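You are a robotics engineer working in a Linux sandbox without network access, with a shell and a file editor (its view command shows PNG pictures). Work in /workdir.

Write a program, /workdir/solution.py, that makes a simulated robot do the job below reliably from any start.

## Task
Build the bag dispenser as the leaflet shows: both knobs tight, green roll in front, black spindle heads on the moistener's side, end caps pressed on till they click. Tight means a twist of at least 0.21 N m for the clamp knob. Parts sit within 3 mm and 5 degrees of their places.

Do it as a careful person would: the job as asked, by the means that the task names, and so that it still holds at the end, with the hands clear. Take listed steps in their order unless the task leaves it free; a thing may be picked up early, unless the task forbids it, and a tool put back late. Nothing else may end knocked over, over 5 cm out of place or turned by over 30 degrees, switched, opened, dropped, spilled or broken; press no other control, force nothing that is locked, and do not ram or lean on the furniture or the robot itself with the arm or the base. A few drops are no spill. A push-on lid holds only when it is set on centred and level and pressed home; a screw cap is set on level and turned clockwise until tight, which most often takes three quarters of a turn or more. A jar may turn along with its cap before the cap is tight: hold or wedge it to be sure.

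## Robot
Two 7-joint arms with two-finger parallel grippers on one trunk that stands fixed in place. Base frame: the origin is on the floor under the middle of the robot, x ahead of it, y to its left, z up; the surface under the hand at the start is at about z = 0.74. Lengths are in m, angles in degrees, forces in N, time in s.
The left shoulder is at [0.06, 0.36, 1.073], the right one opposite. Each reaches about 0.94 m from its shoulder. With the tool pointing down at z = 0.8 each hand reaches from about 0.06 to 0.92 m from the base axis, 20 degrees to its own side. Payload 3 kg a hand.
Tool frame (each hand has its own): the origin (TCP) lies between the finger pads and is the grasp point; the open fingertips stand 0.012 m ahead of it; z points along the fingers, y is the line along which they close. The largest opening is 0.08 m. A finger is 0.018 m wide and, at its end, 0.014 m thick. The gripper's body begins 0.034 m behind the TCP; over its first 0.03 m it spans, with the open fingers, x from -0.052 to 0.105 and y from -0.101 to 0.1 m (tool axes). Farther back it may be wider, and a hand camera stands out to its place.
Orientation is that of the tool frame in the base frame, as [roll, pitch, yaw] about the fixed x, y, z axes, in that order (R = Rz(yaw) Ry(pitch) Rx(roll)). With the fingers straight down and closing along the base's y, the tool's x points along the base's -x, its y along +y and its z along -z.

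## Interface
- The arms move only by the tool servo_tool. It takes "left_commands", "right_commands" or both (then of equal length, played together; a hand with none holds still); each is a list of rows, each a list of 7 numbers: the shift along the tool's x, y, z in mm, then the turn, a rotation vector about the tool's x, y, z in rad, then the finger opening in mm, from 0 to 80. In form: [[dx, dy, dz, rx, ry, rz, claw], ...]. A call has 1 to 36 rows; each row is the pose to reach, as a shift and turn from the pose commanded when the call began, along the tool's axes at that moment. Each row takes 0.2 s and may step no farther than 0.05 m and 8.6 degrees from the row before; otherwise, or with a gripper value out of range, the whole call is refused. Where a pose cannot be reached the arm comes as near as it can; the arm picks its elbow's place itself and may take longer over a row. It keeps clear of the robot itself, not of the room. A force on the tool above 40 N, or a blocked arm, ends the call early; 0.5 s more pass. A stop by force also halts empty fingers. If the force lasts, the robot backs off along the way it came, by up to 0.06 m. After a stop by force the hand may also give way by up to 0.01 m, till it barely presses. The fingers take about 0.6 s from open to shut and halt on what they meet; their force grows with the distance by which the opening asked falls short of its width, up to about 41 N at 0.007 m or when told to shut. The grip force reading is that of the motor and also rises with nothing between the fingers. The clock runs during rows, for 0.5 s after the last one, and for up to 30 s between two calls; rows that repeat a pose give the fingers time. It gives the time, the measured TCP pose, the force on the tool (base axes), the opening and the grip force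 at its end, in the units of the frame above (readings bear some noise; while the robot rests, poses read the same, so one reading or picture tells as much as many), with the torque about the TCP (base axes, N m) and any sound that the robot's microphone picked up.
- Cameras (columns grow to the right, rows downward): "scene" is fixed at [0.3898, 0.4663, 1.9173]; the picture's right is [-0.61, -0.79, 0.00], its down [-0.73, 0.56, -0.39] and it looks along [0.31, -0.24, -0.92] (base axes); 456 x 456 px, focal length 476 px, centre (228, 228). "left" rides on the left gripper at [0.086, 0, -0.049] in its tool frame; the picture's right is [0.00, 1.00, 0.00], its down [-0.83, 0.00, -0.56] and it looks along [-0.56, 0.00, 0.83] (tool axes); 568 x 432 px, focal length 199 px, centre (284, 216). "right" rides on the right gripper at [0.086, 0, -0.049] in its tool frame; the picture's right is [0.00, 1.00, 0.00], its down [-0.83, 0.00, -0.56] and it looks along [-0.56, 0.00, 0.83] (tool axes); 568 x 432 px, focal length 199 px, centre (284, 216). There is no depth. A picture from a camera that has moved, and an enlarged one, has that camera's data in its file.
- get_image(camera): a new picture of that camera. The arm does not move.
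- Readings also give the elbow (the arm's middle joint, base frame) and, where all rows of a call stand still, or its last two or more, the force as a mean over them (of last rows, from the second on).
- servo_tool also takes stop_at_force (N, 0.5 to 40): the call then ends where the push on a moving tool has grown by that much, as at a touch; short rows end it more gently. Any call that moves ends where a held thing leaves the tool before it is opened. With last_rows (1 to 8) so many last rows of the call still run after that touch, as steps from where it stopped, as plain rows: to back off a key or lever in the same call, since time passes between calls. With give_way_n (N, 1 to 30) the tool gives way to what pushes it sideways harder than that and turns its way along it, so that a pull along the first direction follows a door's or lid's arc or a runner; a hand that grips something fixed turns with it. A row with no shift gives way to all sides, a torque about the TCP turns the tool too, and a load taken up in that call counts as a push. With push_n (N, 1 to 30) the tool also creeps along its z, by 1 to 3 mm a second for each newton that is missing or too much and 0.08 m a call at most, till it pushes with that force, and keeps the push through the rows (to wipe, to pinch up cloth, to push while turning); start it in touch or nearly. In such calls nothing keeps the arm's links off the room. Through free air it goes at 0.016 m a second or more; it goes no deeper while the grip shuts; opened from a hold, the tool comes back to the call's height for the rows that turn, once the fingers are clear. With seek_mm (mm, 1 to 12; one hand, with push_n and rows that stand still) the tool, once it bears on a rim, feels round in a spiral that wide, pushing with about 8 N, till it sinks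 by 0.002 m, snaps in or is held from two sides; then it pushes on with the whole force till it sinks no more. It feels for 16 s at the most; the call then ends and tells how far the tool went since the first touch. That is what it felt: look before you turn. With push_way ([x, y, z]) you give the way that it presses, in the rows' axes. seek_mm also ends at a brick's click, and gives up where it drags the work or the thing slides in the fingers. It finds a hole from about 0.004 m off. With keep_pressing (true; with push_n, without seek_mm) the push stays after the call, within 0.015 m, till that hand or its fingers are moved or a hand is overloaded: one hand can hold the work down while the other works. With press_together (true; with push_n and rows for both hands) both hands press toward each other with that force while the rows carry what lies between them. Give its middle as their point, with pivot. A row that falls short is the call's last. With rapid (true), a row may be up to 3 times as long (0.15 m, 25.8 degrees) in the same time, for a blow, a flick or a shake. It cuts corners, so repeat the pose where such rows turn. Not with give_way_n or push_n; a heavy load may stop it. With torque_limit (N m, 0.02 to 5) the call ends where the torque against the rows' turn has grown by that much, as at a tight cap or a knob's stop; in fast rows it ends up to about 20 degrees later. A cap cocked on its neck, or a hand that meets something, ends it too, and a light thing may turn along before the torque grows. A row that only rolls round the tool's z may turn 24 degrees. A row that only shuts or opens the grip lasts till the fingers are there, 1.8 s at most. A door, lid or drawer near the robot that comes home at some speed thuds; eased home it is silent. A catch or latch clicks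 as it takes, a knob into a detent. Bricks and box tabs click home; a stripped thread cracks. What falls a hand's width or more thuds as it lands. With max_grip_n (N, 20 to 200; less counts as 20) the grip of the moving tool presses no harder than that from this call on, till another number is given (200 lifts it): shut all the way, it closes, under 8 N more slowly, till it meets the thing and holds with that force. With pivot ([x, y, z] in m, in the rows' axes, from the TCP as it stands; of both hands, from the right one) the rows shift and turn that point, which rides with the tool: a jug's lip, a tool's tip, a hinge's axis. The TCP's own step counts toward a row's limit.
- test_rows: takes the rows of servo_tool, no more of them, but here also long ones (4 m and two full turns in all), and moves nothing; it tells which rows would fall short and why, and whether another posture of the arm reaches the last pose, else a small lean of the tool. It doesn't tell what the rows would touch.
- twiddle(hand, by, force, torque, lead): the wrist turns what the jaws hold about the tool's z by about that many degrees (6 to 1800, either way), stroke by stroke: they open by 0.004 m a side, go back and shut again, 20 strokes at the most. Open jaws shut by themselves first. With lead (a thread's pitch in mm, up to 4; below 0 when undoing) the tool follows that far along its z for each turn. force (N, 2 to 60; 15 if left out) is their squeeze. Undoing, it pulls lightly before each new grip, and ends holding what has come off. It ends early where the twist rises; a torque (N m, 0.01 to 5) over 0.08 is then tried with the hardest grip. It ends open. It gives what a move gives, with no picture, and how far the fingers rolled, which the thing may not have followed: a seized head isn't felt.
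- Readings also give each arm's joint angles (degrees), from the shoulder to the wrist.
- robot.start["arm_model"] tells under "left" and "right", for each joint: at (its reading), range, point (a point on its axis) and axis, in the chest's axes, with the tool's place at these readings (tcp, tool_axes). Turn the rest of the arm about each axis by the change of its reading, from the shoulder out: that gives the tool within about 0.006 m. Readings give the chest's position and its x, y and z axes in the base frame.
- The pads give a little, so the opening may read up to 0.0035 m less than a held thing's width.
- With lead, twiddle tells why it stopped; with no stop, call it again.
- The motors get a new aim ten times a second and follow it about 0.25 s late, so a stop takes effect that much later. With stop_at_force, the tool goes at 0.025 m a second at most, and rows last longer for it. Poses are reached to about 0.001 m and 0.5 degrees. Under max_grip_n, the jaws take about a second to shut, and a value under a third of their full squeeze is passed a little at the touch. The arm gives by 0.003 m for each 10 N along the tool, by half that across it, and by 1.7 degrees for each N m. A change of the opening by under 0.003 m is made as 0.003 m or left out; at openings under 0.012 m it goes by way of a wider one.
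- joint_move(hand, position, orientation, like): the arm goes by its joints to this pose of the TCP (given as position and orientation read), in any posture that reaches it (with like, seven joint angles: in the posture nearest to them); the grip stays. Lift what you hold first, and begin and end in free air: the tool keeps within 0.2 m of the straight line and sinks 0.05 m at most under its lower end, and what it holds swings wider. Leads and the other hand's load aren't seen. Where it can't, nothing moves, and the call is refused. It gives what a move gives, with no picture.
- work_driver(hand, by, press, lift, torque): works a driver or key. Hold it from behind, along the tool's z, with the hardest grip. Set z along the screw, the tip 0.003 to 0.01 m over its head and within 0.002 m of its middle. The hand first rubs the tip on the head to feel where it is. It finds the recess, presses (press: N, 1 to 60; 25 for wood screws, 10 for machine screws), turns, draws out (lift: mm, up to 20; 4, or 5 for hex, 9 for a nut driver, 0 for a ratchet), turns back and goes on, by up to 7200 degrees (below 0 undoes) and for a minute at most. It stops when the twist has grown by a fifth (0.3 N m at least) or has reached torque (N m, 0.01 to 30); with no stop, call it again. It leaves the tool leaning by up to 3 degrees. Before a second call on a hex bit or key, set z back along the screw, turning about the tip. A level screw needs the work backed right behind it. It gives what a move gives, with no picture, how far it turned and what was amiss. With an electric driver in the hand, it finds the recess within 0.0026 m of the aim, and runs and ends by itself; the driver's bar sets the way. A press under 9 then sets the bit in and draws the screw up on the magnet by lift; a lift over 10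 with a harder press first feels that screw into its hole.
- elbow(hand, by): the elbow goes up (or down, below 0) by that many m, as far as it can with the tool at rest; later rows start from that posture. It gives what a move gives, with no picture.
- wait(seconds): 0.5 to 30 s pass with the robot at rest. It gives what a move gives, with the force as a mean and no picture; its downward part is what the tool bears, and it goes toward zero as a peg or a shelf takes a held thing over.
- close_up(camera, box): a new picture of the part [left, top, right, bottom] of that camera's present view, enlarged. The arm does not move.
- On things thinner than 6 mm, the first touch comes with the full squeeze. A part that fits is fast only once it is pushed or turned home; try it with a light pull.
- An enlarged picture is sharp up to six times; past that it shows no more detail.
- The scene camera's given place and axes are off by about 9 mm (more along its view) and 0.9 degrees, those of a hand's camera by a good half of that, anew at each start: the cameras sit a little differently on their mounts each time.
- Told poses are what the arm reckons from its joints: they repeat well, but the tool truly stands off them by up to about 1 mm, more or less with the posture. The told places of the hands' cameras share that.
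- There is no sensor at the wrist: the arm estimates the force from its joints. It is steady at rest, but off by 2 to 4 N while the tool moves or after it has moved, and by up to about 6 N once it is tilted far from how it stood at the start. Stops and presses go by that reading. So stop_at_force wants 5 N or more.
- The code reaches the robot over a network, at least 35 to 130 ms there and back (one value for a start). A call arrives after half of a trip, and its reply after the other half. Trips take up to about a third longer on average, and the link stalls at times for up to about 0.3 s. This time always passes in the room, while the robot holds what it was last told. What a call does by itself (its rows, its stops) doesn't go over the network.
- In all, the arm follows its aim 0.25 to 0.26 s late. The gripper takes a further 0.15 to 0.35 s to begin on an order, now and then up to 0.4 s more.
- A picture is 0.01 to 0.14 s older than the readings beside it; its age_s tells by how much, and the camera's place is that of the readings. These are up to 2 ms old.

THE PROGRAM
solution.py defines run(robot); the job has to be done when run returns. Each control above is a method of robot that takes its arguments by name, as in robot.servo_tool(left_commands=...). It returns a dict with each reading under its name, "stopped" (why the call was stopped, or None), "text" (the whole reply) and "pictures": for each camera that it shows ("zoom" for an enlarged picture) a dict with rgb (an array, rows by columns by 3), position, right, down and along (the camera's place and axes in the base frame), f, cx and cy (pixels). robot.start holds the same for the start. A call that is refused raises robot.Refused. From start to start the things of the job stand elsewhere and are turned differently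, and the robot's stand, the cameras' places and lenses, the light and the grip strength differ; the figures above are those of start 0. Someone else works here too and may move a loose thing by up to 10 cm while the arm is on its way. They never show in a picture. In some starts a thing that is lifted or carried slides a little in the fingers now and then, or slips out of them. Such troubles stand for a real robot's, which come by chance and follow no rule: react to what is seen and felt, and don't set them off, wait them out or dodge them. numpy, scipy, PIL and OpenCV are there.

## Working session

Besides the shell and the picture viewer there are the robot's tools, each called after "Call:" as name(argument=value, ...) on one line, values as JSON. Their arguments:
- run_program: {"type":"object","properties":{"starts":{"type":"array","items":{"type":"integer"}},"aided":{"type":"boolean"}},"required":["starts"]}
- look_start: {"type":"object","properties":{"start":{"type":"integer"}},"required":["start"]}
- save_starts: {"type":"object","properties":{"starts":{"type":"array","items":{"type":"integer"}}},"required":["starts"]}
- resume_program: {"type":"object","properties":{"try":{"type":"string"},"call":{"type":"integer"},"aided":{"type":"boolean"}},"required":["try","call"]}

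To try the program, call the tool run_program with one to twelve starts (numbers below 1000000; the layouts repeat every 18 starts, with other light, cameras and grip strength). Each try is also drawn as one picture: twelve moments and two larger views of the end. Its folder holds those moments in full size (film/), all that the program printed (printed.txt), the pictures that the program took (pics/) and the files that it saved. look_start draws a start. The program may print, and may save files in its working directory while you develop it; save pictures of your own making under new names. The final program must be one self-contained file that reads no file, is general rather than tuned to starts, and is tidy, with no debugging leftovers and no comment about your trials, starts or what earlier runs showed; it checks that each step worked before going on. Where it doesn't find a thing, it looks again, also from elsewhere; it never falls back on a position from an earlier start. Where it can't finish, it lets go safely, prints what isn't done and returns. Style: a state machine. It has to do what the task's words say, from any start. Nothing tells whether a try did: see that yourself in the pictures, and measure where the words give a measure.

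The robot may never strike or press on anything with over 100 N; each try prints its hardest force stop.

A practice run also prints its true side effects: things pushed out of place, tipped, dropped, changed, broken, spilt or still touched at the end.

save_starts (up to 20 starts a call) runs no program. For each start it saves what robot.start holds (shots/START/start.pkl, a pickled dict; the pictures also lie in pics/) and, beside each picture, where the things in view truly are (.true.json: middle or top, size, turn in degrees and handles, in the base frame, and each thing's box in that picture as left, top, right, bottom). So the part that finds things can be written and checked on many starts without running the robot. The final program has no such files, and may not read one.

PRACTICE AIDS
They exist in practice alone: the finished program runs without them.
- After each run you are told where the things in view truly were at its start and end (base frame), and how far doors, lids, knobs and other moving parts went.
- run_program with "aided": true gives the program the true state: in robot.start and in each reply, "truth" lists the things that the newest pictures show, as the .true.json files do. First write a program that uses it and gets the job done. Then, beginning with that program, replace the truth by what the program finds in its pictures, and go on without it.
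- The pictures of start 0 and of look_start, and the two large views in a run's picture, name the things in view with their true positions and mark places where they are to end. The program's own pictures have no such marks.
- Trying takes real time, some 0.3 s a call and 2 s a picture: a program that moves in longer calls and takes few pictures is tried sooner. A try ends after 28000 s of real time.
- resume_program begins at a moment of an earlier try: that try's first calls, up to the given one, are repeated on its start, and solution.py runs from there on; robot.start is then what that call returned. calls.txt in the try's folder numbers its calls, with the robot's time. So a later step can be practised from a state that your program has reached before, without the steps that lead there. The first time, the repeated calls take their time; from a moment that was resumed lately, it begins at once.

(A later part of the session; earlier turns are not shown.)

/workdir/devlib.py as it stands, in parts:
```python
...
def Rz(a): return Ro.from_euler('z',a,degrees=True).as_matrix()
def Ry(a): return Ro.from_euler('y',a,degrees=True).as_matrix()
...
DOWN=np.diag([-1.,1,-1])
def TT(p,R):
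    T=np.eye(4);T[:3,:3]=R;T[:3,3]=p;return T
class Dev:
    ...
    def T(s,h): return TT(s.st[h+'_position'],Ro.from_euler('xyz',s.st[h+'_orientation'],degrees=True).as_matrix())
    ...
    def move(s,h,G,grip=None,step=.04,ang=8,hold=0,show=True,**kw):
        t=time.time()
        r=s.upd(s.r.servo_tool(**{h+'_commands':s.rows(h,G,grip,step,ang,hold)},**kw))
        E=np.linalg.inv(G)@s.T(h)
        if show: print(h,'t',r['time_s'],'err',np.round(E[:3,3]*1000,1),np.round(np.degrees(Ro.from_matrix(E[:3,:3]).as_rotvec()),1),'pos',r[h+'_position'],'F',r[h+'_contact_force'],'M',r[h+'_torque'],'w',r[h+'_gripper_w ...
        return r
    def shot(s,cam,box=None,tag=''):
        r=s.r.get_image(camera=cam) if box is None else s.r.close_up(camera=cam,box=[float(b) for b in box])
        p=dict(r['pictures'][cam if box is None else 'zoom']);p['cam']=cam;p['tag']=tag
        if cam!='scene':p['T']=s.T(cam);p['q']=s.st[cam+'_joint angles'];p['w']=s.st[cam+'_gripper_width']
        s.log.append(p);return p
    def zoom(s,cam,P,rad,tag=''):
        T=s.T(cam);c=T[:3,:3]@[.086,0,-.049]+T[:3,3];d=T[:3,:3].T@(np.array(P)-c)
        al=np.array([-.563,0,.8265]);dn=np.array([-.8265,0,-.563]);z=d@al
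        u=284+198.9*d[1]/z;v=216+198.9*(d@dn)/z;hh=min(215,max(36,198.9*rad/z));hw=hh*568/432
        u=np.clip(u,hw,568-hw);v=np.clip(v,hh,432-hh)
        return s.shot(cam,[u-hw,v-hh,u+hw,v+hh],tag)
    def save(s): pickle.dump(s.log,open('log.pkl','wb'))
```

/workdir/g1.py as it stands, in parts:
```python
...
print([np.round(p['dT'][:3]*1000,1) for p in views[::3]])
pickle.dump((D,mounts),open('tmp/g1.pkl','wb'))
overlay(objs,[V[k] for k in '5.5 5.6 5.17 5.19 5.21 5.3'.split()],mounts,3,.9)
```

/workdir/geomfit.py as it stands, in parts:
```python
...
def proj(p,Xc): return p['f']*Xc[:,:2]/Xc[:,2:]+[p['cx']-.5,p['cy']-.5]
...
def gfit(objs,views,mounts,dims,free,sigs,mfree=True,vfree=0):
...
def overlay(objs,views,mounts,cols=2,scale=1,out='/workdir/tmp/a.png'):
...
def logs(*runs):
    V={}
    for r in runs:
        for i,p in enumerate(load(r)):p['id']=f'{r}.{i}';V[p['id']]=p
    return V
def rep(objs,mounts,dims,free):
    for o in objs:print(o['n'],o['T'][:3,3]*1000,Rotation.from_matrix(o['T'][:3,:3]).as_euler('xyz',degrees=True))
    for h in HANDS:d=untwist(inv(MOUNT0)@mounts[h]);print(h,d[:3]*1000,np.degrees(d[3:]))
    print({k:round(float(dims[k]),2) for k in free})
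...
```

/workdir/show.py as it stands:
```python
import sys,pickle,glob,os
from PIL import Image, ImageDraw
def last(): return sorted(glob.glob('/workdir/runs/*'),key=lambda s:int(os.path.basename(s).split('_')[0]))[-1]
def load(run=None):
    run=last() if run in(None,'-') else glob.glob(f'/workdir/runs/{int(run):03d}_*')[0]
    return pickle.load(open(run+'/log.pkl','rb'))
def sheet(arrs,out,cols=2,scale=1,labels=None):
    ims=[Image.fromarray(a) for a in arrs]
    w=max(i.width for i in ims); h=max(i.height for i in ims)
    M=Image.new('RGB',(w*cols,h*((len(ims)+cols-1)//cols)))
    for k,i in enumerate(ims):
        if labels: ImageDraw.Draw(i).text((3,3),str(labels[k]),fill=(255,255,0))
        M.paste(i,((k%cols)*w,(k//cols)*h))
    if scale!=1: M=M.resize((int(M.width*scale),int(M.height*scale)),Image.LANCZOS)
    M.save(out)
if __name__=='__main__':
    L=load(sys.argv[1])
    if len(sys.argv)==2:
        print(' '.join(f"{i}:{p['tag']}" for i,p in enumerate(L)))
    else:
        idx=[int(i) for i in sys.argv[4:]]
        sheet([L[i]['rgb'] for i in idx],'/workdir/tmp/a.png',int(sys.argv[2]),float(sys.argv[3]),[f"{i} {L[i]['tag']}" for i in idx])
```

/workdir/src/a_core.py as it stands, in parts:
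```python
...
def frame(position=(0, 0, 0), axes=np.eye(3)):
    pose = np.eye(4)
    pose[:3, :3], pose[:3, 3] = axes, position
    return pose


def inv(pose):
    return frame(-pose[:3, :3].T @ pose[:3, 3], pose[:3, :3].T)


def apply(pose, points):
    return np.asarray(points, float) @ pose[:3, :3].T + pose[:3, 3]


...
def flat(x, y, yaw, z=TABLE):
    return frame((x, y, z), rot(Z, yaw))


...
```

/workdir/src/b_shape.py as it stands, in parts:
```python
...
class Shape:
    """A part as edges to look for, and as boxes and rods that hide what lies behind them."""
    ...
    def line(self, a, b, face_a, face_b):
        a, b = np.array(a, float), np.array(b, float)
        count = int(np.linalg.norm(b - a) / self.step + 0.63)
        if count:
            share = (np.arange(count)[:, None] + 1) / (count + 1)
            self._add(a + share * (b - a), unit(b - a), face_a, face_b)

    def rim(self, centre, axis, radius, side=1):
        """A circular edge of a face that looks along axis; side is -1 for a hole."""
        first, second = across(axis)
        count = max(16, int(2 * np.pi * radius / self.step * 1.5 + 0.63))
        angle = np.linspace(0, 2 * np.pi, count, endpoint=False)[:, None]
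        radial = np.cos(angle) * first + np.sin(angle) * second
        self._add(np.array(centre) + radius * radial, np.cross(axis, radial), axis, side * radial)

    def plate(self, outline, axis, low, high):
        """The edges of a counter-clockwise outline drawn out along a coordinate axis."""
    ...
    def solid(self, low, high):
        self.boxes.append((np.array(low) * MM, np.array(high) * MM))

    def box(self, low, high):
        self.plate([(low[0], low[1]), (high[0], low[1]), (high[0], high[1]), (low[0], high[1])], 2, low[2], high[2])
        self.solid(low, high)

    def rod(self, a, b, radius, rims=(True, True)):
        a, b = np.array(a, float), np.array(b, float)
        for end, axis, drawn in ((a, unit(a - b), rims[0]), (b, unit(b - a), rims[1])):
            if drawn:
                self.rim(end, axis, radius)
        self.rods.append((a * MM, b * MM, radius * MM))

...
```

View /workdir/tmp/a.png

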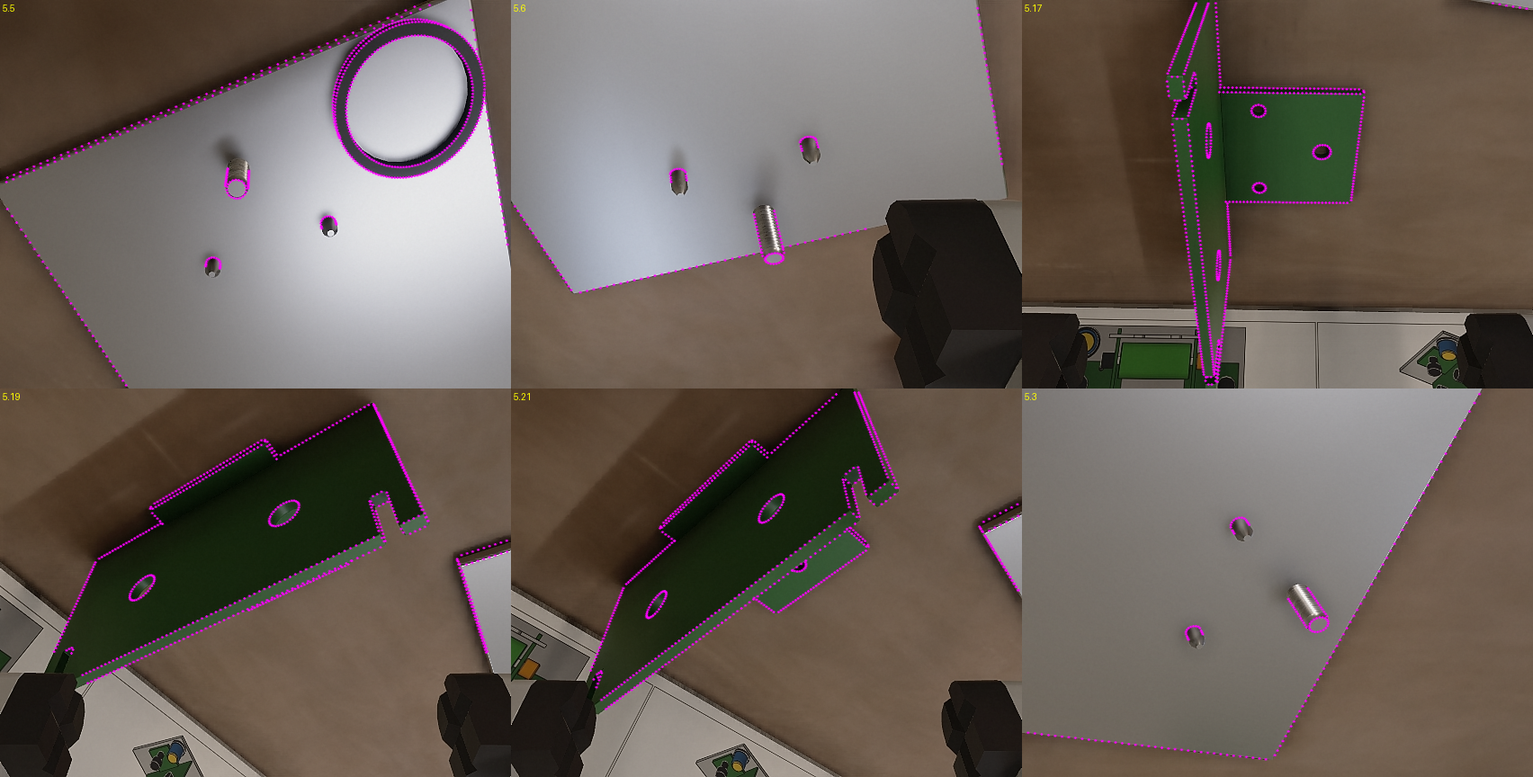

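```bash
cd /workdir
cat > g2.py <<'EOF'
from geomfit import *
import pickle
V=logs(5,6)
D,mounts=pickle.load(open('tmp/g1.pkl','rb'))
D.update(kr=15,k0=14,kh=30,ks=9,mr=20,mh=26,mr2=16,mh2=33,m0=1,sl=140,sr2=6,hl=20,hr2=12,rr=25.5,rl=56,rc=8,rc2=10,cr=11,cl=9.5,cb=7,
 nl=78,nt=2.5,nh=75,tl=78,tt=2.5,th=36,th2=46,t0=24,t1=38,t2=27,t3=35,Bl=85,Bw=42,Bh=20,Rl=55,Rw=52,Rb=6,Rt=5,Rh=28,Ry=47)
def knob(d):
    s=Shape(1.5);s.rod((0,0,d['k0']),(0,0,d['kh']),d['kr']);s.rod((0,0,0),(0,0,d['k0']),d['ks'],(True,False));return s
def moist(d):
    s=Shape(1.5);s.rod((0,0,d['m0']),(0,0,d['mh']),d['mr']);s.rod((0,0,d['mh']),(0,0,d['mh2']),d['mr2'],(False,True));return s
def spindle(d):
    s=Shape(2);s.rod((-d['hl'],0,0),(0,0,0),d['hr2']);s.rod((0,0,0),(d['sl'],0,0),d['sr2'],(True,False));return s
def roll(d):
    s=Shape(2);s.rod((-d['rl'],0,0),(d['rl'],0,0),d['rr'])
    for g in(1,-1):s.rim((g*d['rl'],0,0),g*X,d['rc'],-1);s.rim((g*d['rl'],0,0),g*X,d['rc2'],-1)
    return s
def cap(d):
    s=Shape(1.5);s.rod((-d['cl'],0,0),(d['cl'],0,0),d['cr']);s.rim((d['cl']+.5,0,0),X,d['cb'],-1);return s
def notice(d):
    s=Shape(2);s.box((-d['nl'],-d['nt'],0),(d['nl'],d['nt'],d['nh']));return s
def tongue(d):
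    s=Shape(2);L,h,H=d['tl'],d['th'],d['th2'];a,b,c,e=d['t0'],d['t1'],d['t2'],d['t3']
    o=[(-L,0),(L,0),(L,h),(b,h),(e,H),(c,H),(a,h),(-a,h),(-c,H),(-e,H),(-b,h),(-L,h)]
    s.plate([(v,u) for u,v in o[::-1]],1,-d['tt'],d['tt']);s.solid((-L,-d['tt'],0),(L,d['tt'],h))
    for g in(1,-1):s.solid((min(g*c,g*e),-d['tt'],0),(max(g*c,g*e),d['tt'],H))
    return s
def block(d):
    s=Shape(2);s.box((-d['Bl'],-d['Bw'],0),(d['Bl'],d['Bw'],d['Bh']));return s
P3=[1,1,0,0,0,1];P2=[1,1,0,0,0,0]
if __name__=='__main__':
    objs=[dict(n='knob',mk=knob,T=flat(.636,-.134,0),dof=P2),dict(n='moist',mk=moist,T=flat(.819,-.279,0),dof=P2),
      dict(n='sp',mk=spindle,T=flat(.653,-.325,101,.766)@frame((-.063,0,0)),dof=[1,1,1,0,0,1]),dict(n='sp',mk=spindle,T=flat(.712,-.316,101,.766)@frame((-.063,0,0)),dof=[1,1,1,0,0,1])]
    objs[2]['T']=flat(.653,-.325,98,.766)@frame((-.063,0,0));objs[3]['T']=flat(.712,-.316,98,.766)@frame((-.063,0,0))
    views=[V[f'6.{i}'] for i in range(23)]
    free='kr k0 kh ks mr mh mr2 mh2 m0 sr2 hl hr2'.split()
    gfit(objs,views,mounts,D,[],[3,2,2,1.5],0)
    gfit(objs,views,mounts,D,free,[2,1.5,1.5,1,1,.7,.5,.5],0);rep(objs,mounts,D,free)
    overlay(objs,[V[k] for k in '6.2 6.21 6.15 6.16'.split()],mounts,4,.7,'tmp/b.png')
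    objs=[dict(n='green',mk=roll,T=flat(.636,.418,76,.7655),dof=P3),dict(n='red',mk=roll,T=flat(.717,.428,89,.7655),dof=P3),
      dict(n='cap',mk=cap,T=flat(.595,.508,-111,.751),dof=P3),dict(n='cap',mk=cap,T=flat(.722,.574,-112,.751),dof=P3),
      dict(n='cheek',mk=cheek,T=flat(.967,.295,-22)@frame((-.0285,0,0)),dof=P3),dict(n='base',mk=base,T=flat(.7312,.119,-98.77),dof=P3),
      dict(n='notice',mk=notice,T=flat(.886,.491,-118,.748),dof=P3),dict(n='tongue',mk=tongue,T=flat(.837,.518,-118,.748),dof=P3),dict(n='block',mk=block,T=flat(.862,.504,-118),dof=P3)]
    views=[V[f'6.{i}'] for i in range(37,57)]
    gfit(objs,[p for p in views if p['f']<300],mounts,D,[],[6,6,5,4,3,2,2,1.5]);rep(objs,mounts,D,[])
    free='rr rl rc rc2 cr cl cb nl nt nh tl tt th th2 t0 t1 t2 t3 Bl Bw Bh'.split()
    gfit(objs,views,mounts,D,[],[2,1.5])
    gfit(objs,views,mounts,D,free,[2,1.5,1.5,1,1,.7,.5,.5]);rep(objs,mounts,D,free)
    overlay(objs,[V[k] for k in '6.45 6.43 6.53 6.55 6.54 6.56'.split()],mounts,3,.9)
    pickle.dump((D,mounts),open('tmp/g2.pkl','wb'))
EOF
time python3 g2.py
```

```text
n 6942 inl 0.53 med 0.9
n 6847 inl 0.73 med 0.39
knob [ 635.65 -133.8   740.  ] [0. 0. 0.]
moist [ 818.65 -278.85  740.  ] [0. 0. 0.]
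sp [ 661.44 -386.89  765.82] [ 0.    0.   98.16]
sp [ 720.8  -378.46  765.74] [ 0.    0.   98.13]
left [0. 0. 0.] [0. 0. 0.]
right [ 1.51 -3.7  -6.37] [-0.36  0.05 -0.1 ]
{'kr': 14.51, 'k0': 17.83, 'kh': 29.92, 'ks': 8.84, 'mr': 19.88, 'mh': 26.4, 'mr2': 14.96, 'mh2': 30.78, 'm0': 1.46, 'sr2': 5.98, 'hl': 19.14, 'hr2': 11.63}
n 7734 inl 0.78 med 0.37
green [634.87 417.7  765.5 ] [ 0.    0.   76.16]
red [716.21 427.67 765.5 ] [ 0.    0.   89.25]
cap [594.29 507.39 751.  ] [   0.      0.   -113.02]
cap [721.08 574.27 751.  ] [   0.      0.   -112.97]
cheek [939.59 305.28 740.  ] [  0.     0.   -22.57]
base [730.75 118.84 740.  ] [  0.     0.   -98.98]
notice [885.49 491.   748.  ] [   0.      0.   -118.08]
tongue [832.87 518.2  748.  ] [   0.      0.   -118.81]
block [863.53 499.69 740.  ] [   0.      0.   -117.86]
left [0.12 2.69 0.27] [-0.   -0.55  0.38]
right [ 1.51 -3.7  -6.37] [-0.36  0.05 -0.1 ]
{}
n 13729 inl 0.59 med 0.69
n 13883 inl 0.72 med 0.34
green [635.1  417.05 765.5 ] [ 0.    0.   76.16]
red [716.29 427.13 765.5 ] [ 0.    0.   89.17]
cap [594.29 506.96 751.  ] [   0.      0.   -112.87]
cap [720.67 573.5  751.  ] [   0.      0.   -112.96]
cheek [939.49 305.22 740.  ] [  0.     0.   -22.45]
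base [731.03 118.9  740.  ] [  0.     0.   -98.95]
notice [886.11 490.16 748.  ] [   0.      0.   -118.07]
tongue [831.34 519.52 748.  ] [   0.      0.   -118.13]
block [864.31 497.48 740.  ] [   0.      0.   -118.05]
left [-0.36  2.82  0.47] [ 0.02 -0.52  0.35]
right [ 1.51 -3.7  -6.37] [-0.36  0.05 -0.1 ]
{'rr': 26.31, 'rl': 55.42, 'rc': 9.34, 'rc2': 9.34, 'cr': 11.53, 'cl': 9.38, 'cb': 7.18, 'nl': 77.84, 'nt': 2.49, 'nh': 74.85, 'tl': 76.51, 'tt': 2.64, 'th': 37.39, 'th2': 46.46, 't0': 22.69, 't1': 37.28, 't2': 24.81, 't3': 35.39, 'Bl': 83.77, 'Bw': 43.59, 'Bh': 19.96}
real	0m29.926s
user	0m31.426s
sys	0m0.608s
```

View /workdir/tmp/a.png

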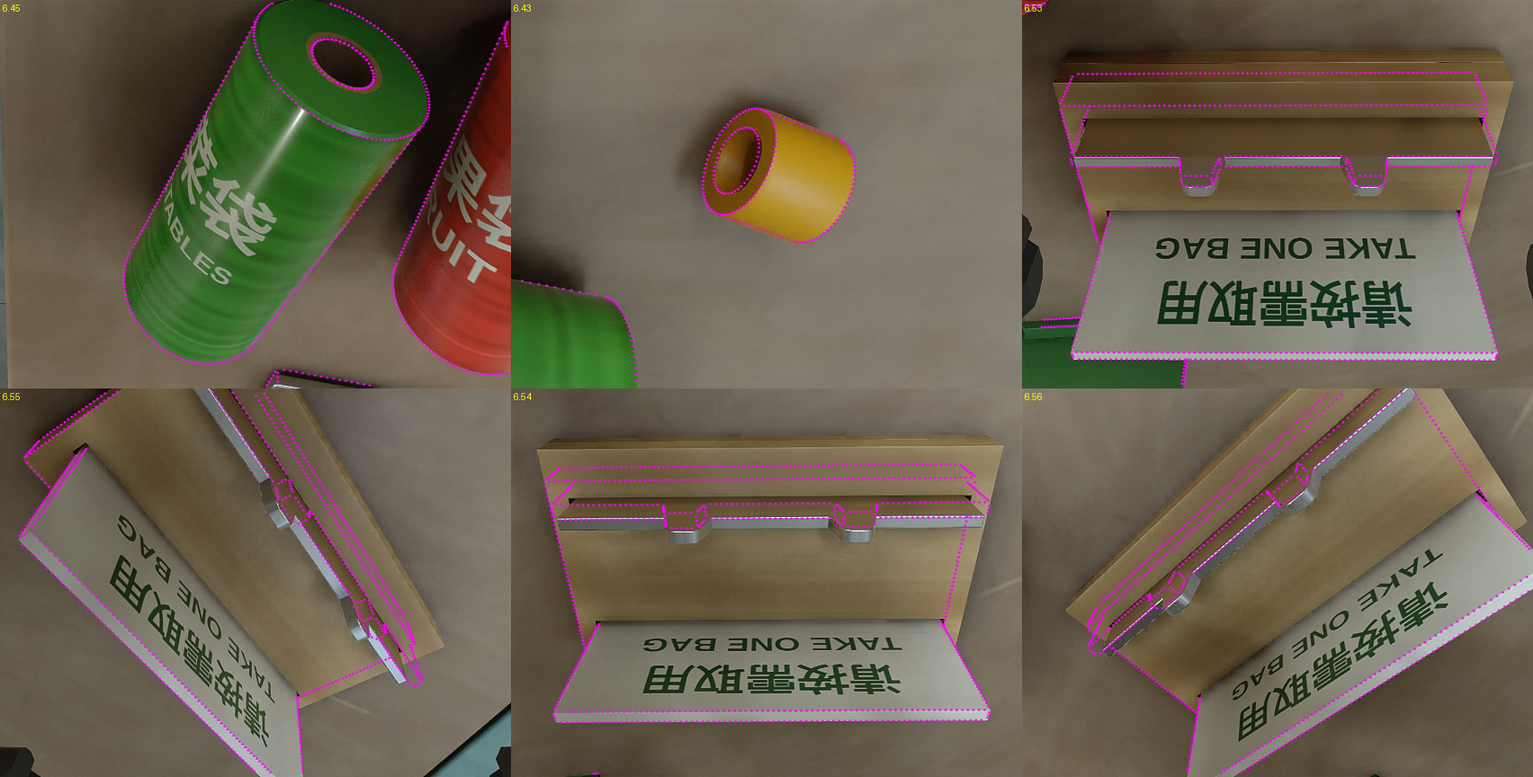

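View /workdir/tmp/b.png

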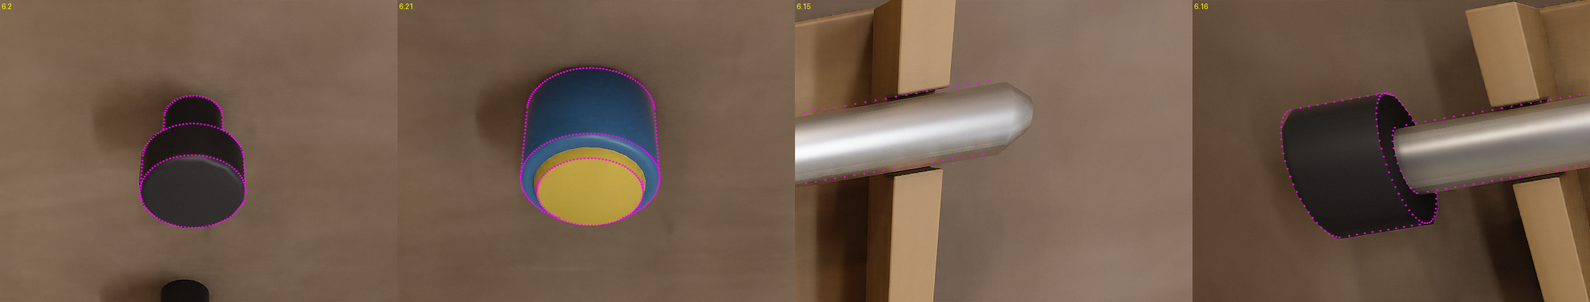

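```bash
cd /workdir
cat > exp3.py <<'EOF'
def run(robot):
    d=Dev(robot)
    # hand shape
    d.move('left',TT([.60,.20,.98],DOWN),hold=2)
    for pos,R in [([.60,-.12,.95],Rz(90)@DOWN@Ry(-40)),([.50,-.10,.93],Rz(70)@DOWN@Ry(-50))]:
        d.move('right',TT(pos,R),hold=2)
        for yaw in (0,-90,-180):
            d.move('left',TT([.60,.20,.98],Rz(yaw)@DOWN),hold=2)
            p=d.zoom('right',[.6,.2,1.04],.15,'hand');p['To']=d.T('left')
    d.move('left',TT([.60,.35,.98],Rz(-90)@DOWN),hold=2)
    d.move('left',TT([.70,.35,.95],DOWN),hold=2)
    # base
    B=TT([.7312,.119,.74],Rz(-98.8))
    h='right'
    G=TT([.083,0,.0215],Rz(180)@DOWN)
    d.move(h,TT([.6,-.1,.95],Rz(80)@DOWN))
    d.move(h,TT([0,0,.08],np.eye(3))@B@G,hold=2,grip=70)
    d.move(h,B@G,step=.015,hold=2,grip=70)
    d.move(h,B@G,hold=3,grip=0);d.shot(h,tag='pins')
    for k in range(1,5):
        B2=TT([.7312-.02*k,.119-.005*k,.74],Rz(-98.8-12*k))
        d.move(h,B2@G,step=.01,ang=3)
    d.shot(h,tag='pins')
    d.move(h,d.T(h),hold=3,grip=70)
    d.move(h,TT([0,0,.12],np.eye(3))@d.T(h))
    d.move(h,TT([.6,-.25,.95],Rz(30)@DOWN))
    # far cheek
    h='left'
    C=TT([.9395,.3052,.74],Rz(-22.45))
    for yaw in (-90,90):
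      for tilt in (20,25,30,35):
        G=C@TT([0,0,.078],Ry(-tilt)@Rz(yaw)@DOWN)
        D=np.linalg.inv(d.T(h))@G
        print(yaw,tilt,robot.test_rows(left_commands=[[*map(float,D[:3,3]*1000),*map(float,Ro.from_matrix(D[:3,:3]).as_rotvec()),60.]])['text'])
    G=C@TT([0,0,.078],Ry(-30)@Rz(-90)@DOWN)
    d.move(h,TT([-.06,0,.05],np.eye(3))@G,grip=50,hold=2)
    d.move(h,TT([-.012,0,.03],np.eye(3))@G,hold=2)
    d.move(h,G,step=.01,hold=2);d.shot(h,tag='cheek');d.shot('scene',[60,170,200,310],tag='cheek')
    for g in (30,20,14,0):
        d.move(h,G,hold=2,grip=g)
    d.shot(h,tag='cheek');d.shot('scene',[60,170,200,310],tag='cheek')
    d.move(h,TT([-.02,0,.03],np.eye(3))@G,step=.01,hold=2)
    d.move(h,TT([.78,.30,.90],Rz(-112)@DOWN),hold=2)
    d.shot(h,tag='cheek');d.shot('scene',tag='cheek')
    print(robot.wait(seconds=1)['text'])
    d.save()
EOF
cat devlib.py exp3.py > solution.py
```

```text
(no output)
```

Call:
run_program(starts=[7])

```text
start 7: the program ran to its end; ended at 73 s after 54 calls; force stops 0; side effects: disp cheek1 is still touched; picture: runs/007_start7/film.png
truly, at the start (base frame, m): dispenser base middle [0.731, 0.119, 0.754], turned -99.0 degrees; dispenser cheek middle [0.877, -0.107, 0.782], turned 89.0 degrees; dispenser cheek middle [0.967, 0.295, 0.782], turned -22.0 degrees; green produce roll middle [0.636, 0.418, 0.765], turned 166.0 degrees; roll spindle middle [0.653, -0.325, 0.766], turned -169.0 degrees; red produce roll middle [0.717, 0.428, 0.765], turned 179.0 degrees; roll spindle middle [0.712, -0.316, 0.766], turned -169.0 degrees; tongue bar middle [0.837, 0.518, 0.771], turned -118.0 degrees; notice plate middle [0.886, 0.491, 0.785], turned -118.0 degrees; finger moistener middle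 [0.819, -0.279, 0.756], turned 111.0 degrees; clamp knob middle [0.636, -0.134, 0.755], turned -101.0 degrees; clamp knob middle [0.723, -0.137, 0.755], turned -73.0 degrees; end cap middle [0.722, 0.574, 0.751], turned 158.0 degrees; end cap middle [0.595, 0.508, 0.751], turned 159.0 degrees; spindle rest middle [0.681, -0.308, 0.754], turned -82.0 degrees
truly, at the end (base frame, m): dispenser base middle [0.661, 0.113, 0.754], turned -118.0 degrees; dispenser cheek middle [0.877, -0.107, 0.782], turned 89.0 degrees; dispenser cheek middle [0.808, 0.29, 0.863], turned -22.0 degrees; green produce roll middle [0.636, 0.418, 0.765], turned 166.0 degrees; roll spindle middle [0.653, -0.325, 0.766], turned -169.0 degrees; red produce roll middle [0.717, 0.428, 0.765], turned 179.0 degrees; roll spindle middle [0.712, -0.316, 0.766], turned -169.0 degrees; tongue bar middle [0.837, 0.518, 0.771], turned -118.0 degrees; notice plate middle [0.886, 0.491, 0.785], turned -118.0 degrees; finger moistener middle [0.819, -0.279, 0.756], turned 111.0 degrees; clamp knob middle [0.636, -0.134, 0.755], turned -101.0 degrees; clamp knob middle [0.723, -0.137, 0.755], turned -73.0 degrees; end cap middle [0.722, 0.574, 0.751], turned 158.0 degrees; end cap middle [0.595, 0.508, 0.751], turned 159.0 degrees; spindle rest middle [0.681, -0.308, 0.754], turned -82.0 degrees; plate block middle [0.862, 0.504, 0.75], turned -118.0 degrees
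 2.5] M [-0.1, -0.18, 0.19] w 0.05 0.0 q [-18.0, 57.6, 27.6, 77.1, -22.1, 22.6, -102.0] None None [] 1.81
left t 59.4 err [-0.3 -0.5 -0.9] [ 0.1  0.  -0.3] pos [0.9266, 0.3053, 0.8485] F [-3.4, 2.1, 1.1] M [-0.34, -0.35, 0.29] w 0.05 0.1 q [-12.4, 70.8, 27.5, 53.7, -20.8, 32.1, -105.9] None None [] 0.77
left t 61.2 err [ 0.3  0.6 -0.1] [ 0.1 -0.2  0.3] pos [0.9401, 0.3053, 0.8184] F [-1.6, 0.9, -0.2] M [-0.34, -0.31, 0.16] w 0.05 0.1 q [-8.0, 81.9, 27.8, 36.1, -19.4, 37.6, -110.2] None None [] 0.82
left t 62.5 err [ 0.3  0.6 -0.1] [ 0.1 -0.  -0.2] pos [0.94, 0.3053, 0.8184] F [-1.4, 1.8, 0.3] M [-0.39, -0.3, 0.11] w 0.03 0.1 q [-8.0, 81.6, 27.5, 36.6, -19.5, 37.3, -109.4] None None [] 0.64
left t 63.6 err [-0.3 -1.  -0.1] [-0.3  0.2 -0. ] pos [0.9386, 0.3053, 0.8176] F [-0.4, 0.9, 0.6] M [-0.25, -0.22, 0.02] w 0.02 0.1 q [-8.8, 80.1, 27.4, 40.0, -19.9, 35.1, -108.8] None None [] 0.63
left t 65.4 err [-0.1  0.4  0.2] [0.2 0.1 0.5] pos [0.9399, 0.3049, 0.818] F [-0.4, 1.5, 2.0] M [-0.26, -0.01, 0.05] w 0.0139 0.5 q [-8.1, 81.4, 27.5, 37.0, -19.6, 37.2, -109.8] None None [] 1.45
left t 67.3 err [ 0.9  0.1 -0.2] [-0.1 -0.1 -0.4] pos [0.9398, 0.306, 0.8182] F [-2.0, 2.6, 0.0] M [-0.26, -0.24, -0.02] w 0.0049 24.4 q [-8.4, 81.1, 27.7, 37.7, -19.4, 36.7, -109.4] None None [] 1.7
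left t 69.9 err [-0.6 -0.   0.5] [-0.1 -0.2  0. ] pos [0.9195, 0.3046, 0.8476] F [-3.0, 0.5, -1.8] M [-0.09, -0.33, 0.21] w 0.0049 23.6 q [-13.5, 68.8, 27.6, 58.1, -20.8, 29.9, -105.7] None None [] 2.8
left t 71.7 err [-1.2  0.7 -0.5] [ 0.   0.4 -0.2] pos [0.7802, 0.2986, 0.9005] F [1.7, 1.8, -3.0] M [-0.16, 0.12, 0.01] w 0.0049 23.6 q [-13.7, 44.3, 24.6, 82.4, -20.5, 57.6, -96.1] None None [] 2.15
time_s: 73.4
left_position: [0.7803, 0.2988, 0.9002]
left_orientation: [-180.0, -0.4, 68.2]
left_contact_force: [1.8, 1.8, -3.0]
left_mean force: [1.77, 1.77, -3.1]
left_torque: [-0.16, 0.12, 0.02]
left_gripper_width: 0.0049
left_finger_force: 24.3
left_joint angles: [-13.7, 44.3, 24.6, 82.4, -20.5, 57.6, -96.1]
left_elbow: [0.335, 0.3917, 1.2468]
right_position: [0.6008, -0.25, 0.9501]
right_orientation: [179.9, 0.1, -149.7]
right_contact_force: [1.5, -1.7, -0.5]
right_mean force: [1.49, -1.65, -0.55]
right_torque: [0.09, 0.13, -0.01]
right_gripper_width: 0.0699
right_finger_force: 0.0
right_joint angles: [12.9, 9.6, -1.5, 125.5, 0.5, 44.8, -19.2]
right_elbow: [0.1909, -0.3321, 1.3709]
chest position: [0.0, 0.0001, 1.0729]
chest axes: [[1.0, 0.0, -0.0001], [0.0, 1.0, 0.0], [0.0001, 0.0, 1.0]]
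```

```bash
cd /workdir; R=$(ls -d runs/* | tail -1); cut -c1-230 $R/printed.txt | sed -n 11,48p; python3 show.py -;  python3 show.py - 4 0.7 0 1 2 3 4 7 8 9 10 11 12 13
```

```text
left t 34.4 err [-0.3 -0.3  0.8] [0.1 0.3 0.3] pos [0.7003, 0.3497, 0.9492] F [-1.1, 0.2, 1.5] M [-0.13, -0.17, 0.04] w 0.0799 0.0 q [0.6, 23.4, 0.3, 105.0, -0.1, 51.9, 0.7] None None [] 1.41
right t 36.4 err [-0.3 -0.4  0.9] [-0.5  0.1 -0.1] pos [0.6004, -0.0998, 0.9491] F [0.2, -1.2, 0.3] M [0.07, -0.09, 0.14] w 0.0799 0.1 q [10.7, 17.7, 15.7, 114.5, -6.0, 48.9, -50.4] None None [] 1.0
right t 38.5 err [-0.4 -0.2 -1.2] [0.2 0.  0.2] pos [0.7188, 0.0373, 0.8427] F [1.3, -3.2, -0.6] M [0.22, 0.07, 0.1] w 0.07 0.1 q [23.1, 57.4, 12.8, 64.3, -12.7, 59.3, -44.4] None None [] 0.96
right t 40.7 err [-0.1 -0.9 -0.1] [ 0.2 -0.  -0.3] pos [0.7194, 0.0369, 0.7616] F [0.4, -1.4, 1.6] M [0.14, -0.07, 0.32] w 0.07 0.1 q [23.9, 66.5, 11.8, 60.1, -13.5, 54.5, -44.9] None None [] 0.97
right t 42.1 err [ 0.1 -0.   0. ] [ 0.1 -0.2  0.2] pos [0.7185, 0.0369, 0.7615] F [-0.2, -2.4, 0.9] M [-0.03, -0.23, 0.22] w 0.0538 24.2 q [23.8, 66.3, 11.9, 60.5, -13.4, 54.2, -44.4] None None [] 1.12
right t 43.5 err [ 1.7 -3.3  1.2] [0.1 0.  0.7] pos [0.6842, 0.0336, 0.7603] F [9.8, -1.3, -0.4] M [-0.03, 0.27, -0.26] w 0.0538 24.5 q [25.0, 58.9, 9.9, 74.4, -11.6, 47.6, -30.4] None None [] 1.3
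right t 44.9 err [-1.1  2.3 -2.2] [-0.1 -0.1 -0.6] pos [0.6449, 0.0414, 0.7637] F [1.7, -0.7, 0.6] M [0.05, 0.23, 0.05] w 0.0406 0.0 q [27.6, 53.1, 8.3, 84.8, -9.7, 42.7, -18.1] stopped in row 4 (right hand): the held thing left t
right t 46.4 err [-3.4 -3.5 -2.7] [ 0.2 -0.5  0.3] pos [0.6176, 0.045, 0.7642] F [13.4, 1.5, 1.3] M [0.11, -0.04, -0.18] w 0.0 18.3 q [30.8, 49.5, 5.9, 91.6, -7.4, 38.8, -4.5] None None [] 1.35
right t 47.9 err [-1.2 -0.3 -2.6] [ 0.2 -0.1  0. ] pos [0.5829, 0.054, 0.7641] F [13.6, 4.6, 0.2] M [0.26, -0.05, 0.11] w 0.0 18.4 q [34.8, 46.3, 3.8, 97.6, -5.0, 36.2, 8.3] None None [] 1.33
right t 50.3 err [1.2 3.8 0.9] [-0.2  0.2 -0.2] pos [0.5798, 0.0565, 0.7632] F [-1.6, 2.5, 0.1] M [0.25, 0.11, -0.15] w 0.0687 0.1 q [34.9, 46.4, 4.0, 97.6, -4.9, 36.4, 8.3] None None [] 1.5
right t 51.5 err [ 4.2 -0.7  4.9] [ 0.   0.6 -0.1] pos [0.5767, 0.0536, 0.8783] F [1.0, -1.3, 0.8] M [0.07, 0.22, 0.08] w 0.0699 0.1 q [33.9, 33.3, 5.3, 100.6, -4.0, 47.0, 7.6] None None [] 0.75
right t 53.7 err [-0.5 -0.4 -0.5] [-0.2 -0.3 -0.3] pos [0.6006, -0.2501, 0.9505] F [1.5, 0.6, -0.9] M [-0.15, 0.26, 0.17] w 0.0699 0.0 q [12.8, 9.5, -1.4, 125.6, 0.8, 44.7, -19.4] None None [] 1.09
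-90 20 left hand would fall short: row 1 (row 1: the arm is stretched; short by 0.02 m and 8.0 degrees; no clear posture reaches the last pose from here)
-90 25 left hand would fall short: row 1 (row 1: the arm is stretched; short by 0.007 m and 2.0 degrees; no clear posture reaches the last pose from here)
-90 30 every row is in reach
-90 35 every row is in reach
90 20 left hand would fall short: row 1 (row 1: the arm is stretched; short by 0.024 m and 6.0 degrees; no clear posture reaches the last pose from here)
90 25 left hand would fall short: row 1 (row 1: the arm is stretched; short by 0.008 m and 2.0 degrees; no clear posture reaches the last pose from here)
90 30 every row is in reach
90 35 every row is in reach
left t 58.0 err [-0.4 -0.1  0.7] [-0.1 -0.1  0.1] pos [0.8796, 0.3047, 0.8673] F [-1.6, 1.5, 2.5] M [-0.1, -0.18, 0.19] w 0.05 0.0 q [-18.0, 57.6, 27.6, 77.1, -22.1, 22.6, -102.0] None None [] 1.81
left t 59.4 err [-0.3 -0.5 -0.9] [ 0.1  0.  -0.3] pos [0.9266, 0.3053, 0.8485] F [-3.4, 2.1, 1.1] M [-0.34, -0.35, 0.29] w 0.05 0.1 q [-12.4, 70.8, 27.5, 53.7, -20.8, 32.1, -105.9] None None [] 0.77
left t 61.2 err [ 0.3  0.6 -0.1] [ 0.1 -0.2  0.3] pos [0.9401, 0.3053, 0.8184] F [-1.6, 0.9, -0.2] M [-0.34, -0.31, 0.16] w 0.05 0.1 q [-8.0, 81.9, 27.8, 36.1, -19.4, 37.6, -110.2] None None [] 0.82
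left t 62.5 err [ 0.3  0.6 -0.1] [ 0.1 -0.  -0.2] pos [0.94, 0.3053, 0.8184] F [-1.4, 1.8, 0.3] M [-0.39, -0.3, 0.11] w 0.03 0.1 q [-8.0, 81.6, 27.5, 36.6, -19.5, 37.3, -109.4] None None [] 0.64
left t 63.6 err [-0.3 -1.  -0.1] [-0.3  0.2 -0. ] pos [0.9386, 0.3053, 0.8176] F [-0.4, 0.9, 0.6] M [-0.25, -0.22, 0.02] w 0.02 0.1 q [-8.8, 80.1, 27.4, 40.0, -19.9, 35.1, -108.8] None None [] 0.63
left t 65.4 err [-0.1  0.4  0.2] [0.2 0.1 0.5] pos [0.9399, 0.3049, 0.818] F [-0.4, 1.5, 2.0] M [-0.26, -0.01, 0.05] w 0.0139 0.5 q [-8.1, 81.4, 27.5, 37.0, -19.6, 37.2, -109.8] None None [] 1.45
left t 67.3 err [ 0.9  0.1 -0.2] [-0.1 -0.1 -0.4] pos [0.9398, 0.306, 0.8182] F [-2.0, 2.6, 0.0] M [-0.26, -0.24, -0.02] w 0.0049 24.4 q [-8.4, 81.1, 27.7, 37.7, -19.4, 36.7, -109.4] None None [] 1.7
left t 69.9 err [-0.6 -0.   0.5] [-0.1 -0.2  0. ] pos [0.9195, 0.3046, 0.8476] F [-3.0, 0.5, -1.8] M [-0.09, -0.33, 0.21] w 0.0049 23.6 q [-13.5, 68.8, 27.6, 58.1, -20.8, 29.9, -105.7] None None [] 2.8
left t 71.7 err [-1.2  0.7 -0.5] [ 0.   0.4 -0.2] pos [0.7802, 0.2986, 0.9005] F [1.7, 1.8, -3.0] M [-0.16, 0.12, 0.01] w 0.0049 23.6 q [-13.7, 44.3, 24.6, 82.4, -20.5, 57.6, -96.1] None None [] 2.15
time_s: 73.4
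left_position: [0.7803, 0.2988, 0.9002]
left_orientation: [-180.0, -0.4, 68.2]
left_contact_force: [1.8, 1.8, -3.0]
left_mean force: [1.77, 1.77, -3.1]
left_torque: [-0.16, 0.12, 0.02]
left_gripper_width: 0.0049
left_finger_force: 24.3
left_joint angles: [-13.7, 44.3, 24.6, 82.4, -20.5, 57.6, -96.1]
0:hand 1:hand 2:hand 3:hand 4:hand 5:hand 6:pins 7:pins 8:cheek 9:cheek 10:cheek 11:cheek 12:cheek 13:cheek
```

View /workdir/tmp/a.png

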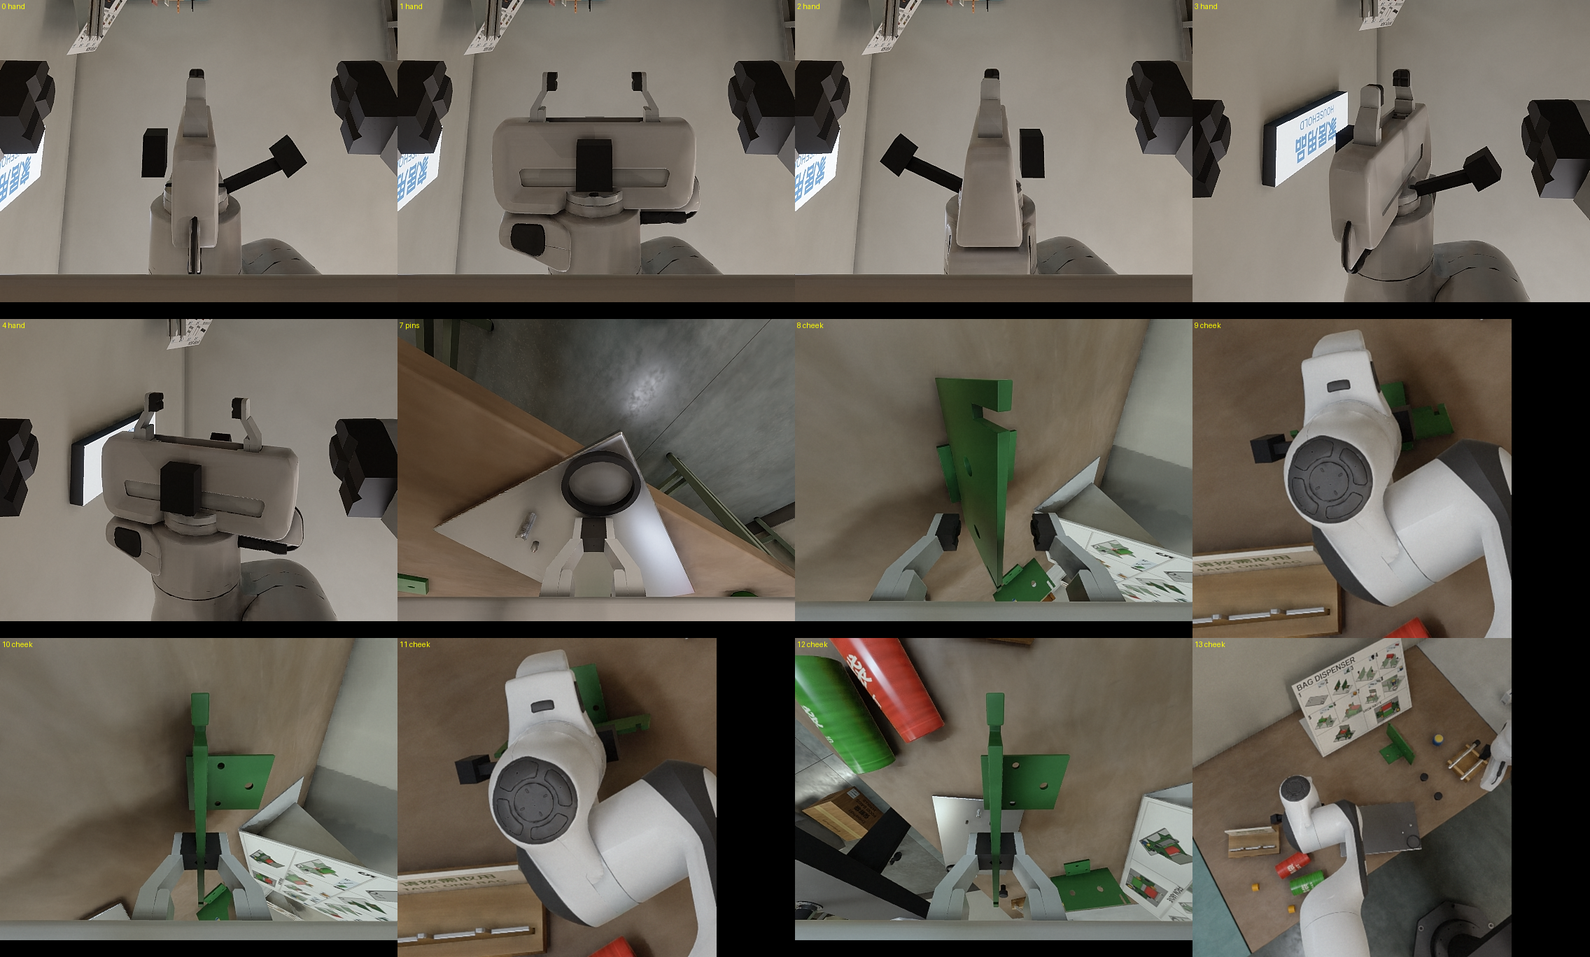

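```bash
cd /workdir
python3 - <<'EOF'
import json,pickle,numpy as np,cv2
from geomfit import *
for s in range(18):
    for c in ['scene','left','right']:
        for t in json.load(open(f'shots/{s}/pics/000_{c}.true.json'))['things']:
            if t['name'] in('leaflet','plate block') or t['name'] not in 'dispenser base,dispenser cheek,green produce roll,red produce roll,roll spindle,tongue bar,notice plate,finger moistener,clamp knob,end cap,spindle rest':print(s,c,t['name'],t['centre'],t['size'],t['yaw'],t['tilt'])
def topdown(p,z=.74,res=.003):
    xs=np.arange(1.35,.45,-res);ys=np.arange(.85,-.75,-res);P=np.stack(np.meshgrid(xs,ys,indexing='ij')+(np.full((len(xs),len(ys)),z),),-1)-p['position']
    d=P@p['along'];u=p['f']*(P@p['right'])/d+p['cx']-.5;v=p['f']*(P@p['down'])/d+p['cy']-.5
    im=cv2.remap(p['rgb'],u.astype('f4'),v.astype('f4'),cv2.INTER_LINEAR)
    for x in np.arange(.5,1.35,.1):cv2.line(im,(0,int((1.35-x)/res)),(12,int((1.35-x)/res)),(255,255,0));cv2.putText(im,f'{x:.1f}',(14,int((1.35-x)/res)+4),0,.35,(255,255,0))
    for y in np.arange(-.6,.8,.2):cv2.putText(im,f'|{y:.1f}',(int((.85-y)/res)-1,10),0,.35,(255,255,0))
    return im
sheet([topdown(pickle.load(open(f'shots/{s}/start.pkl','rb'))['pictures']['scene']) for s in(0,1,2,3,5,9,10,13,17)],'tmp/a.png',3)
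V=logs(7);D,mounts=pickle.load(open('tmp/g2.pkl','rb'))
ims=[]
for k,ax in(('7.0',0),('7.1',1)):
    p=V[k];C=p['T']@mounts['right'];res=.0005
    a=np.arange(-.13,.13,res);zz=np.arange(-.22,.02,res);A,Zz=np.meshgrid(a,zz);P=np.zeros(A.shape+(3,));P[...,ax]=A;P[...,2]=Zz
    uv=proj(p,apply(inv(C)@p['To'],P.reshape(-1,3))).reshape(A.shape+(2,)).astype('f4');im=cv2.remap(p['rgb'],uv[...,0],uv[...,1],cv2.INTER_LINEAR)
    for v in range(-120,121,20):cv2.line(im,(int((v+130)*2),0),(int((v+130)*2),480),(255,255,0) if v==0 else(90,160,255),1);cv2.putText(im,str(v),(int((v+130)*2)+1,10),0,.33,(255,255,0))
    for v in range(-200,21,20):cv2.line(im,(0,(v+220)*2),(520,(v+220)*2),(255,255,0) if v==0 else(90,160,255),1);cv2.putText(im,str(v),(0,(v+220)*2-2),0,.33,(255,255,0))
    ims.append(im)
sheet(ims,'tmp/b.png',2,1.4)
EOF
```

```text
2 scene plate block [0.901, 0.566, 0.75] [0.175, 0.1, 0.02] -117.0 0
2 left plate block [0.901, 0.566, 0.75] [0.175, 0.1, 0.02] -117.0 0
2 right plate block [0.901, 0.566, 0.75] [0.175, 0.1, 0.02] -117.0 0
5 scene plate block [0.853, 0.376, 0.75] [0.175, 0.1, 0.02] -83.0 0
5 left plate block [0.853, 0.376, 0.75] [0.175, 0.1, 0.02] -83.0 0
5 right plate block [0.853, 0.376, 0.75] [0.175, 0.1, 0.02] -83.0 0
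10 scene plate block [0.838, 0.456, 0.75] [0.175, 0.1, 0.02] -90.0 0
10 left plate block [0.838, 0.456, 0.75] [0.175, 0.1, 0.02] -90.0 0
10 right plate block [0.838, 0.456, 0.75] [0.175, 0.1, 0.02] -90.0 0
15 scene plate block [0.835, 0.382, 0.75] [0.175, 0.1, 0.02] -103.0 0
15 left plate block [0.835, 0.382, 0.75] [0.175, 0.1, 0.02] -103.0 0
15 right plate block [0.835, 0.382, 0.75] [0.175, 0.1, 0.02] -103.0 0
```

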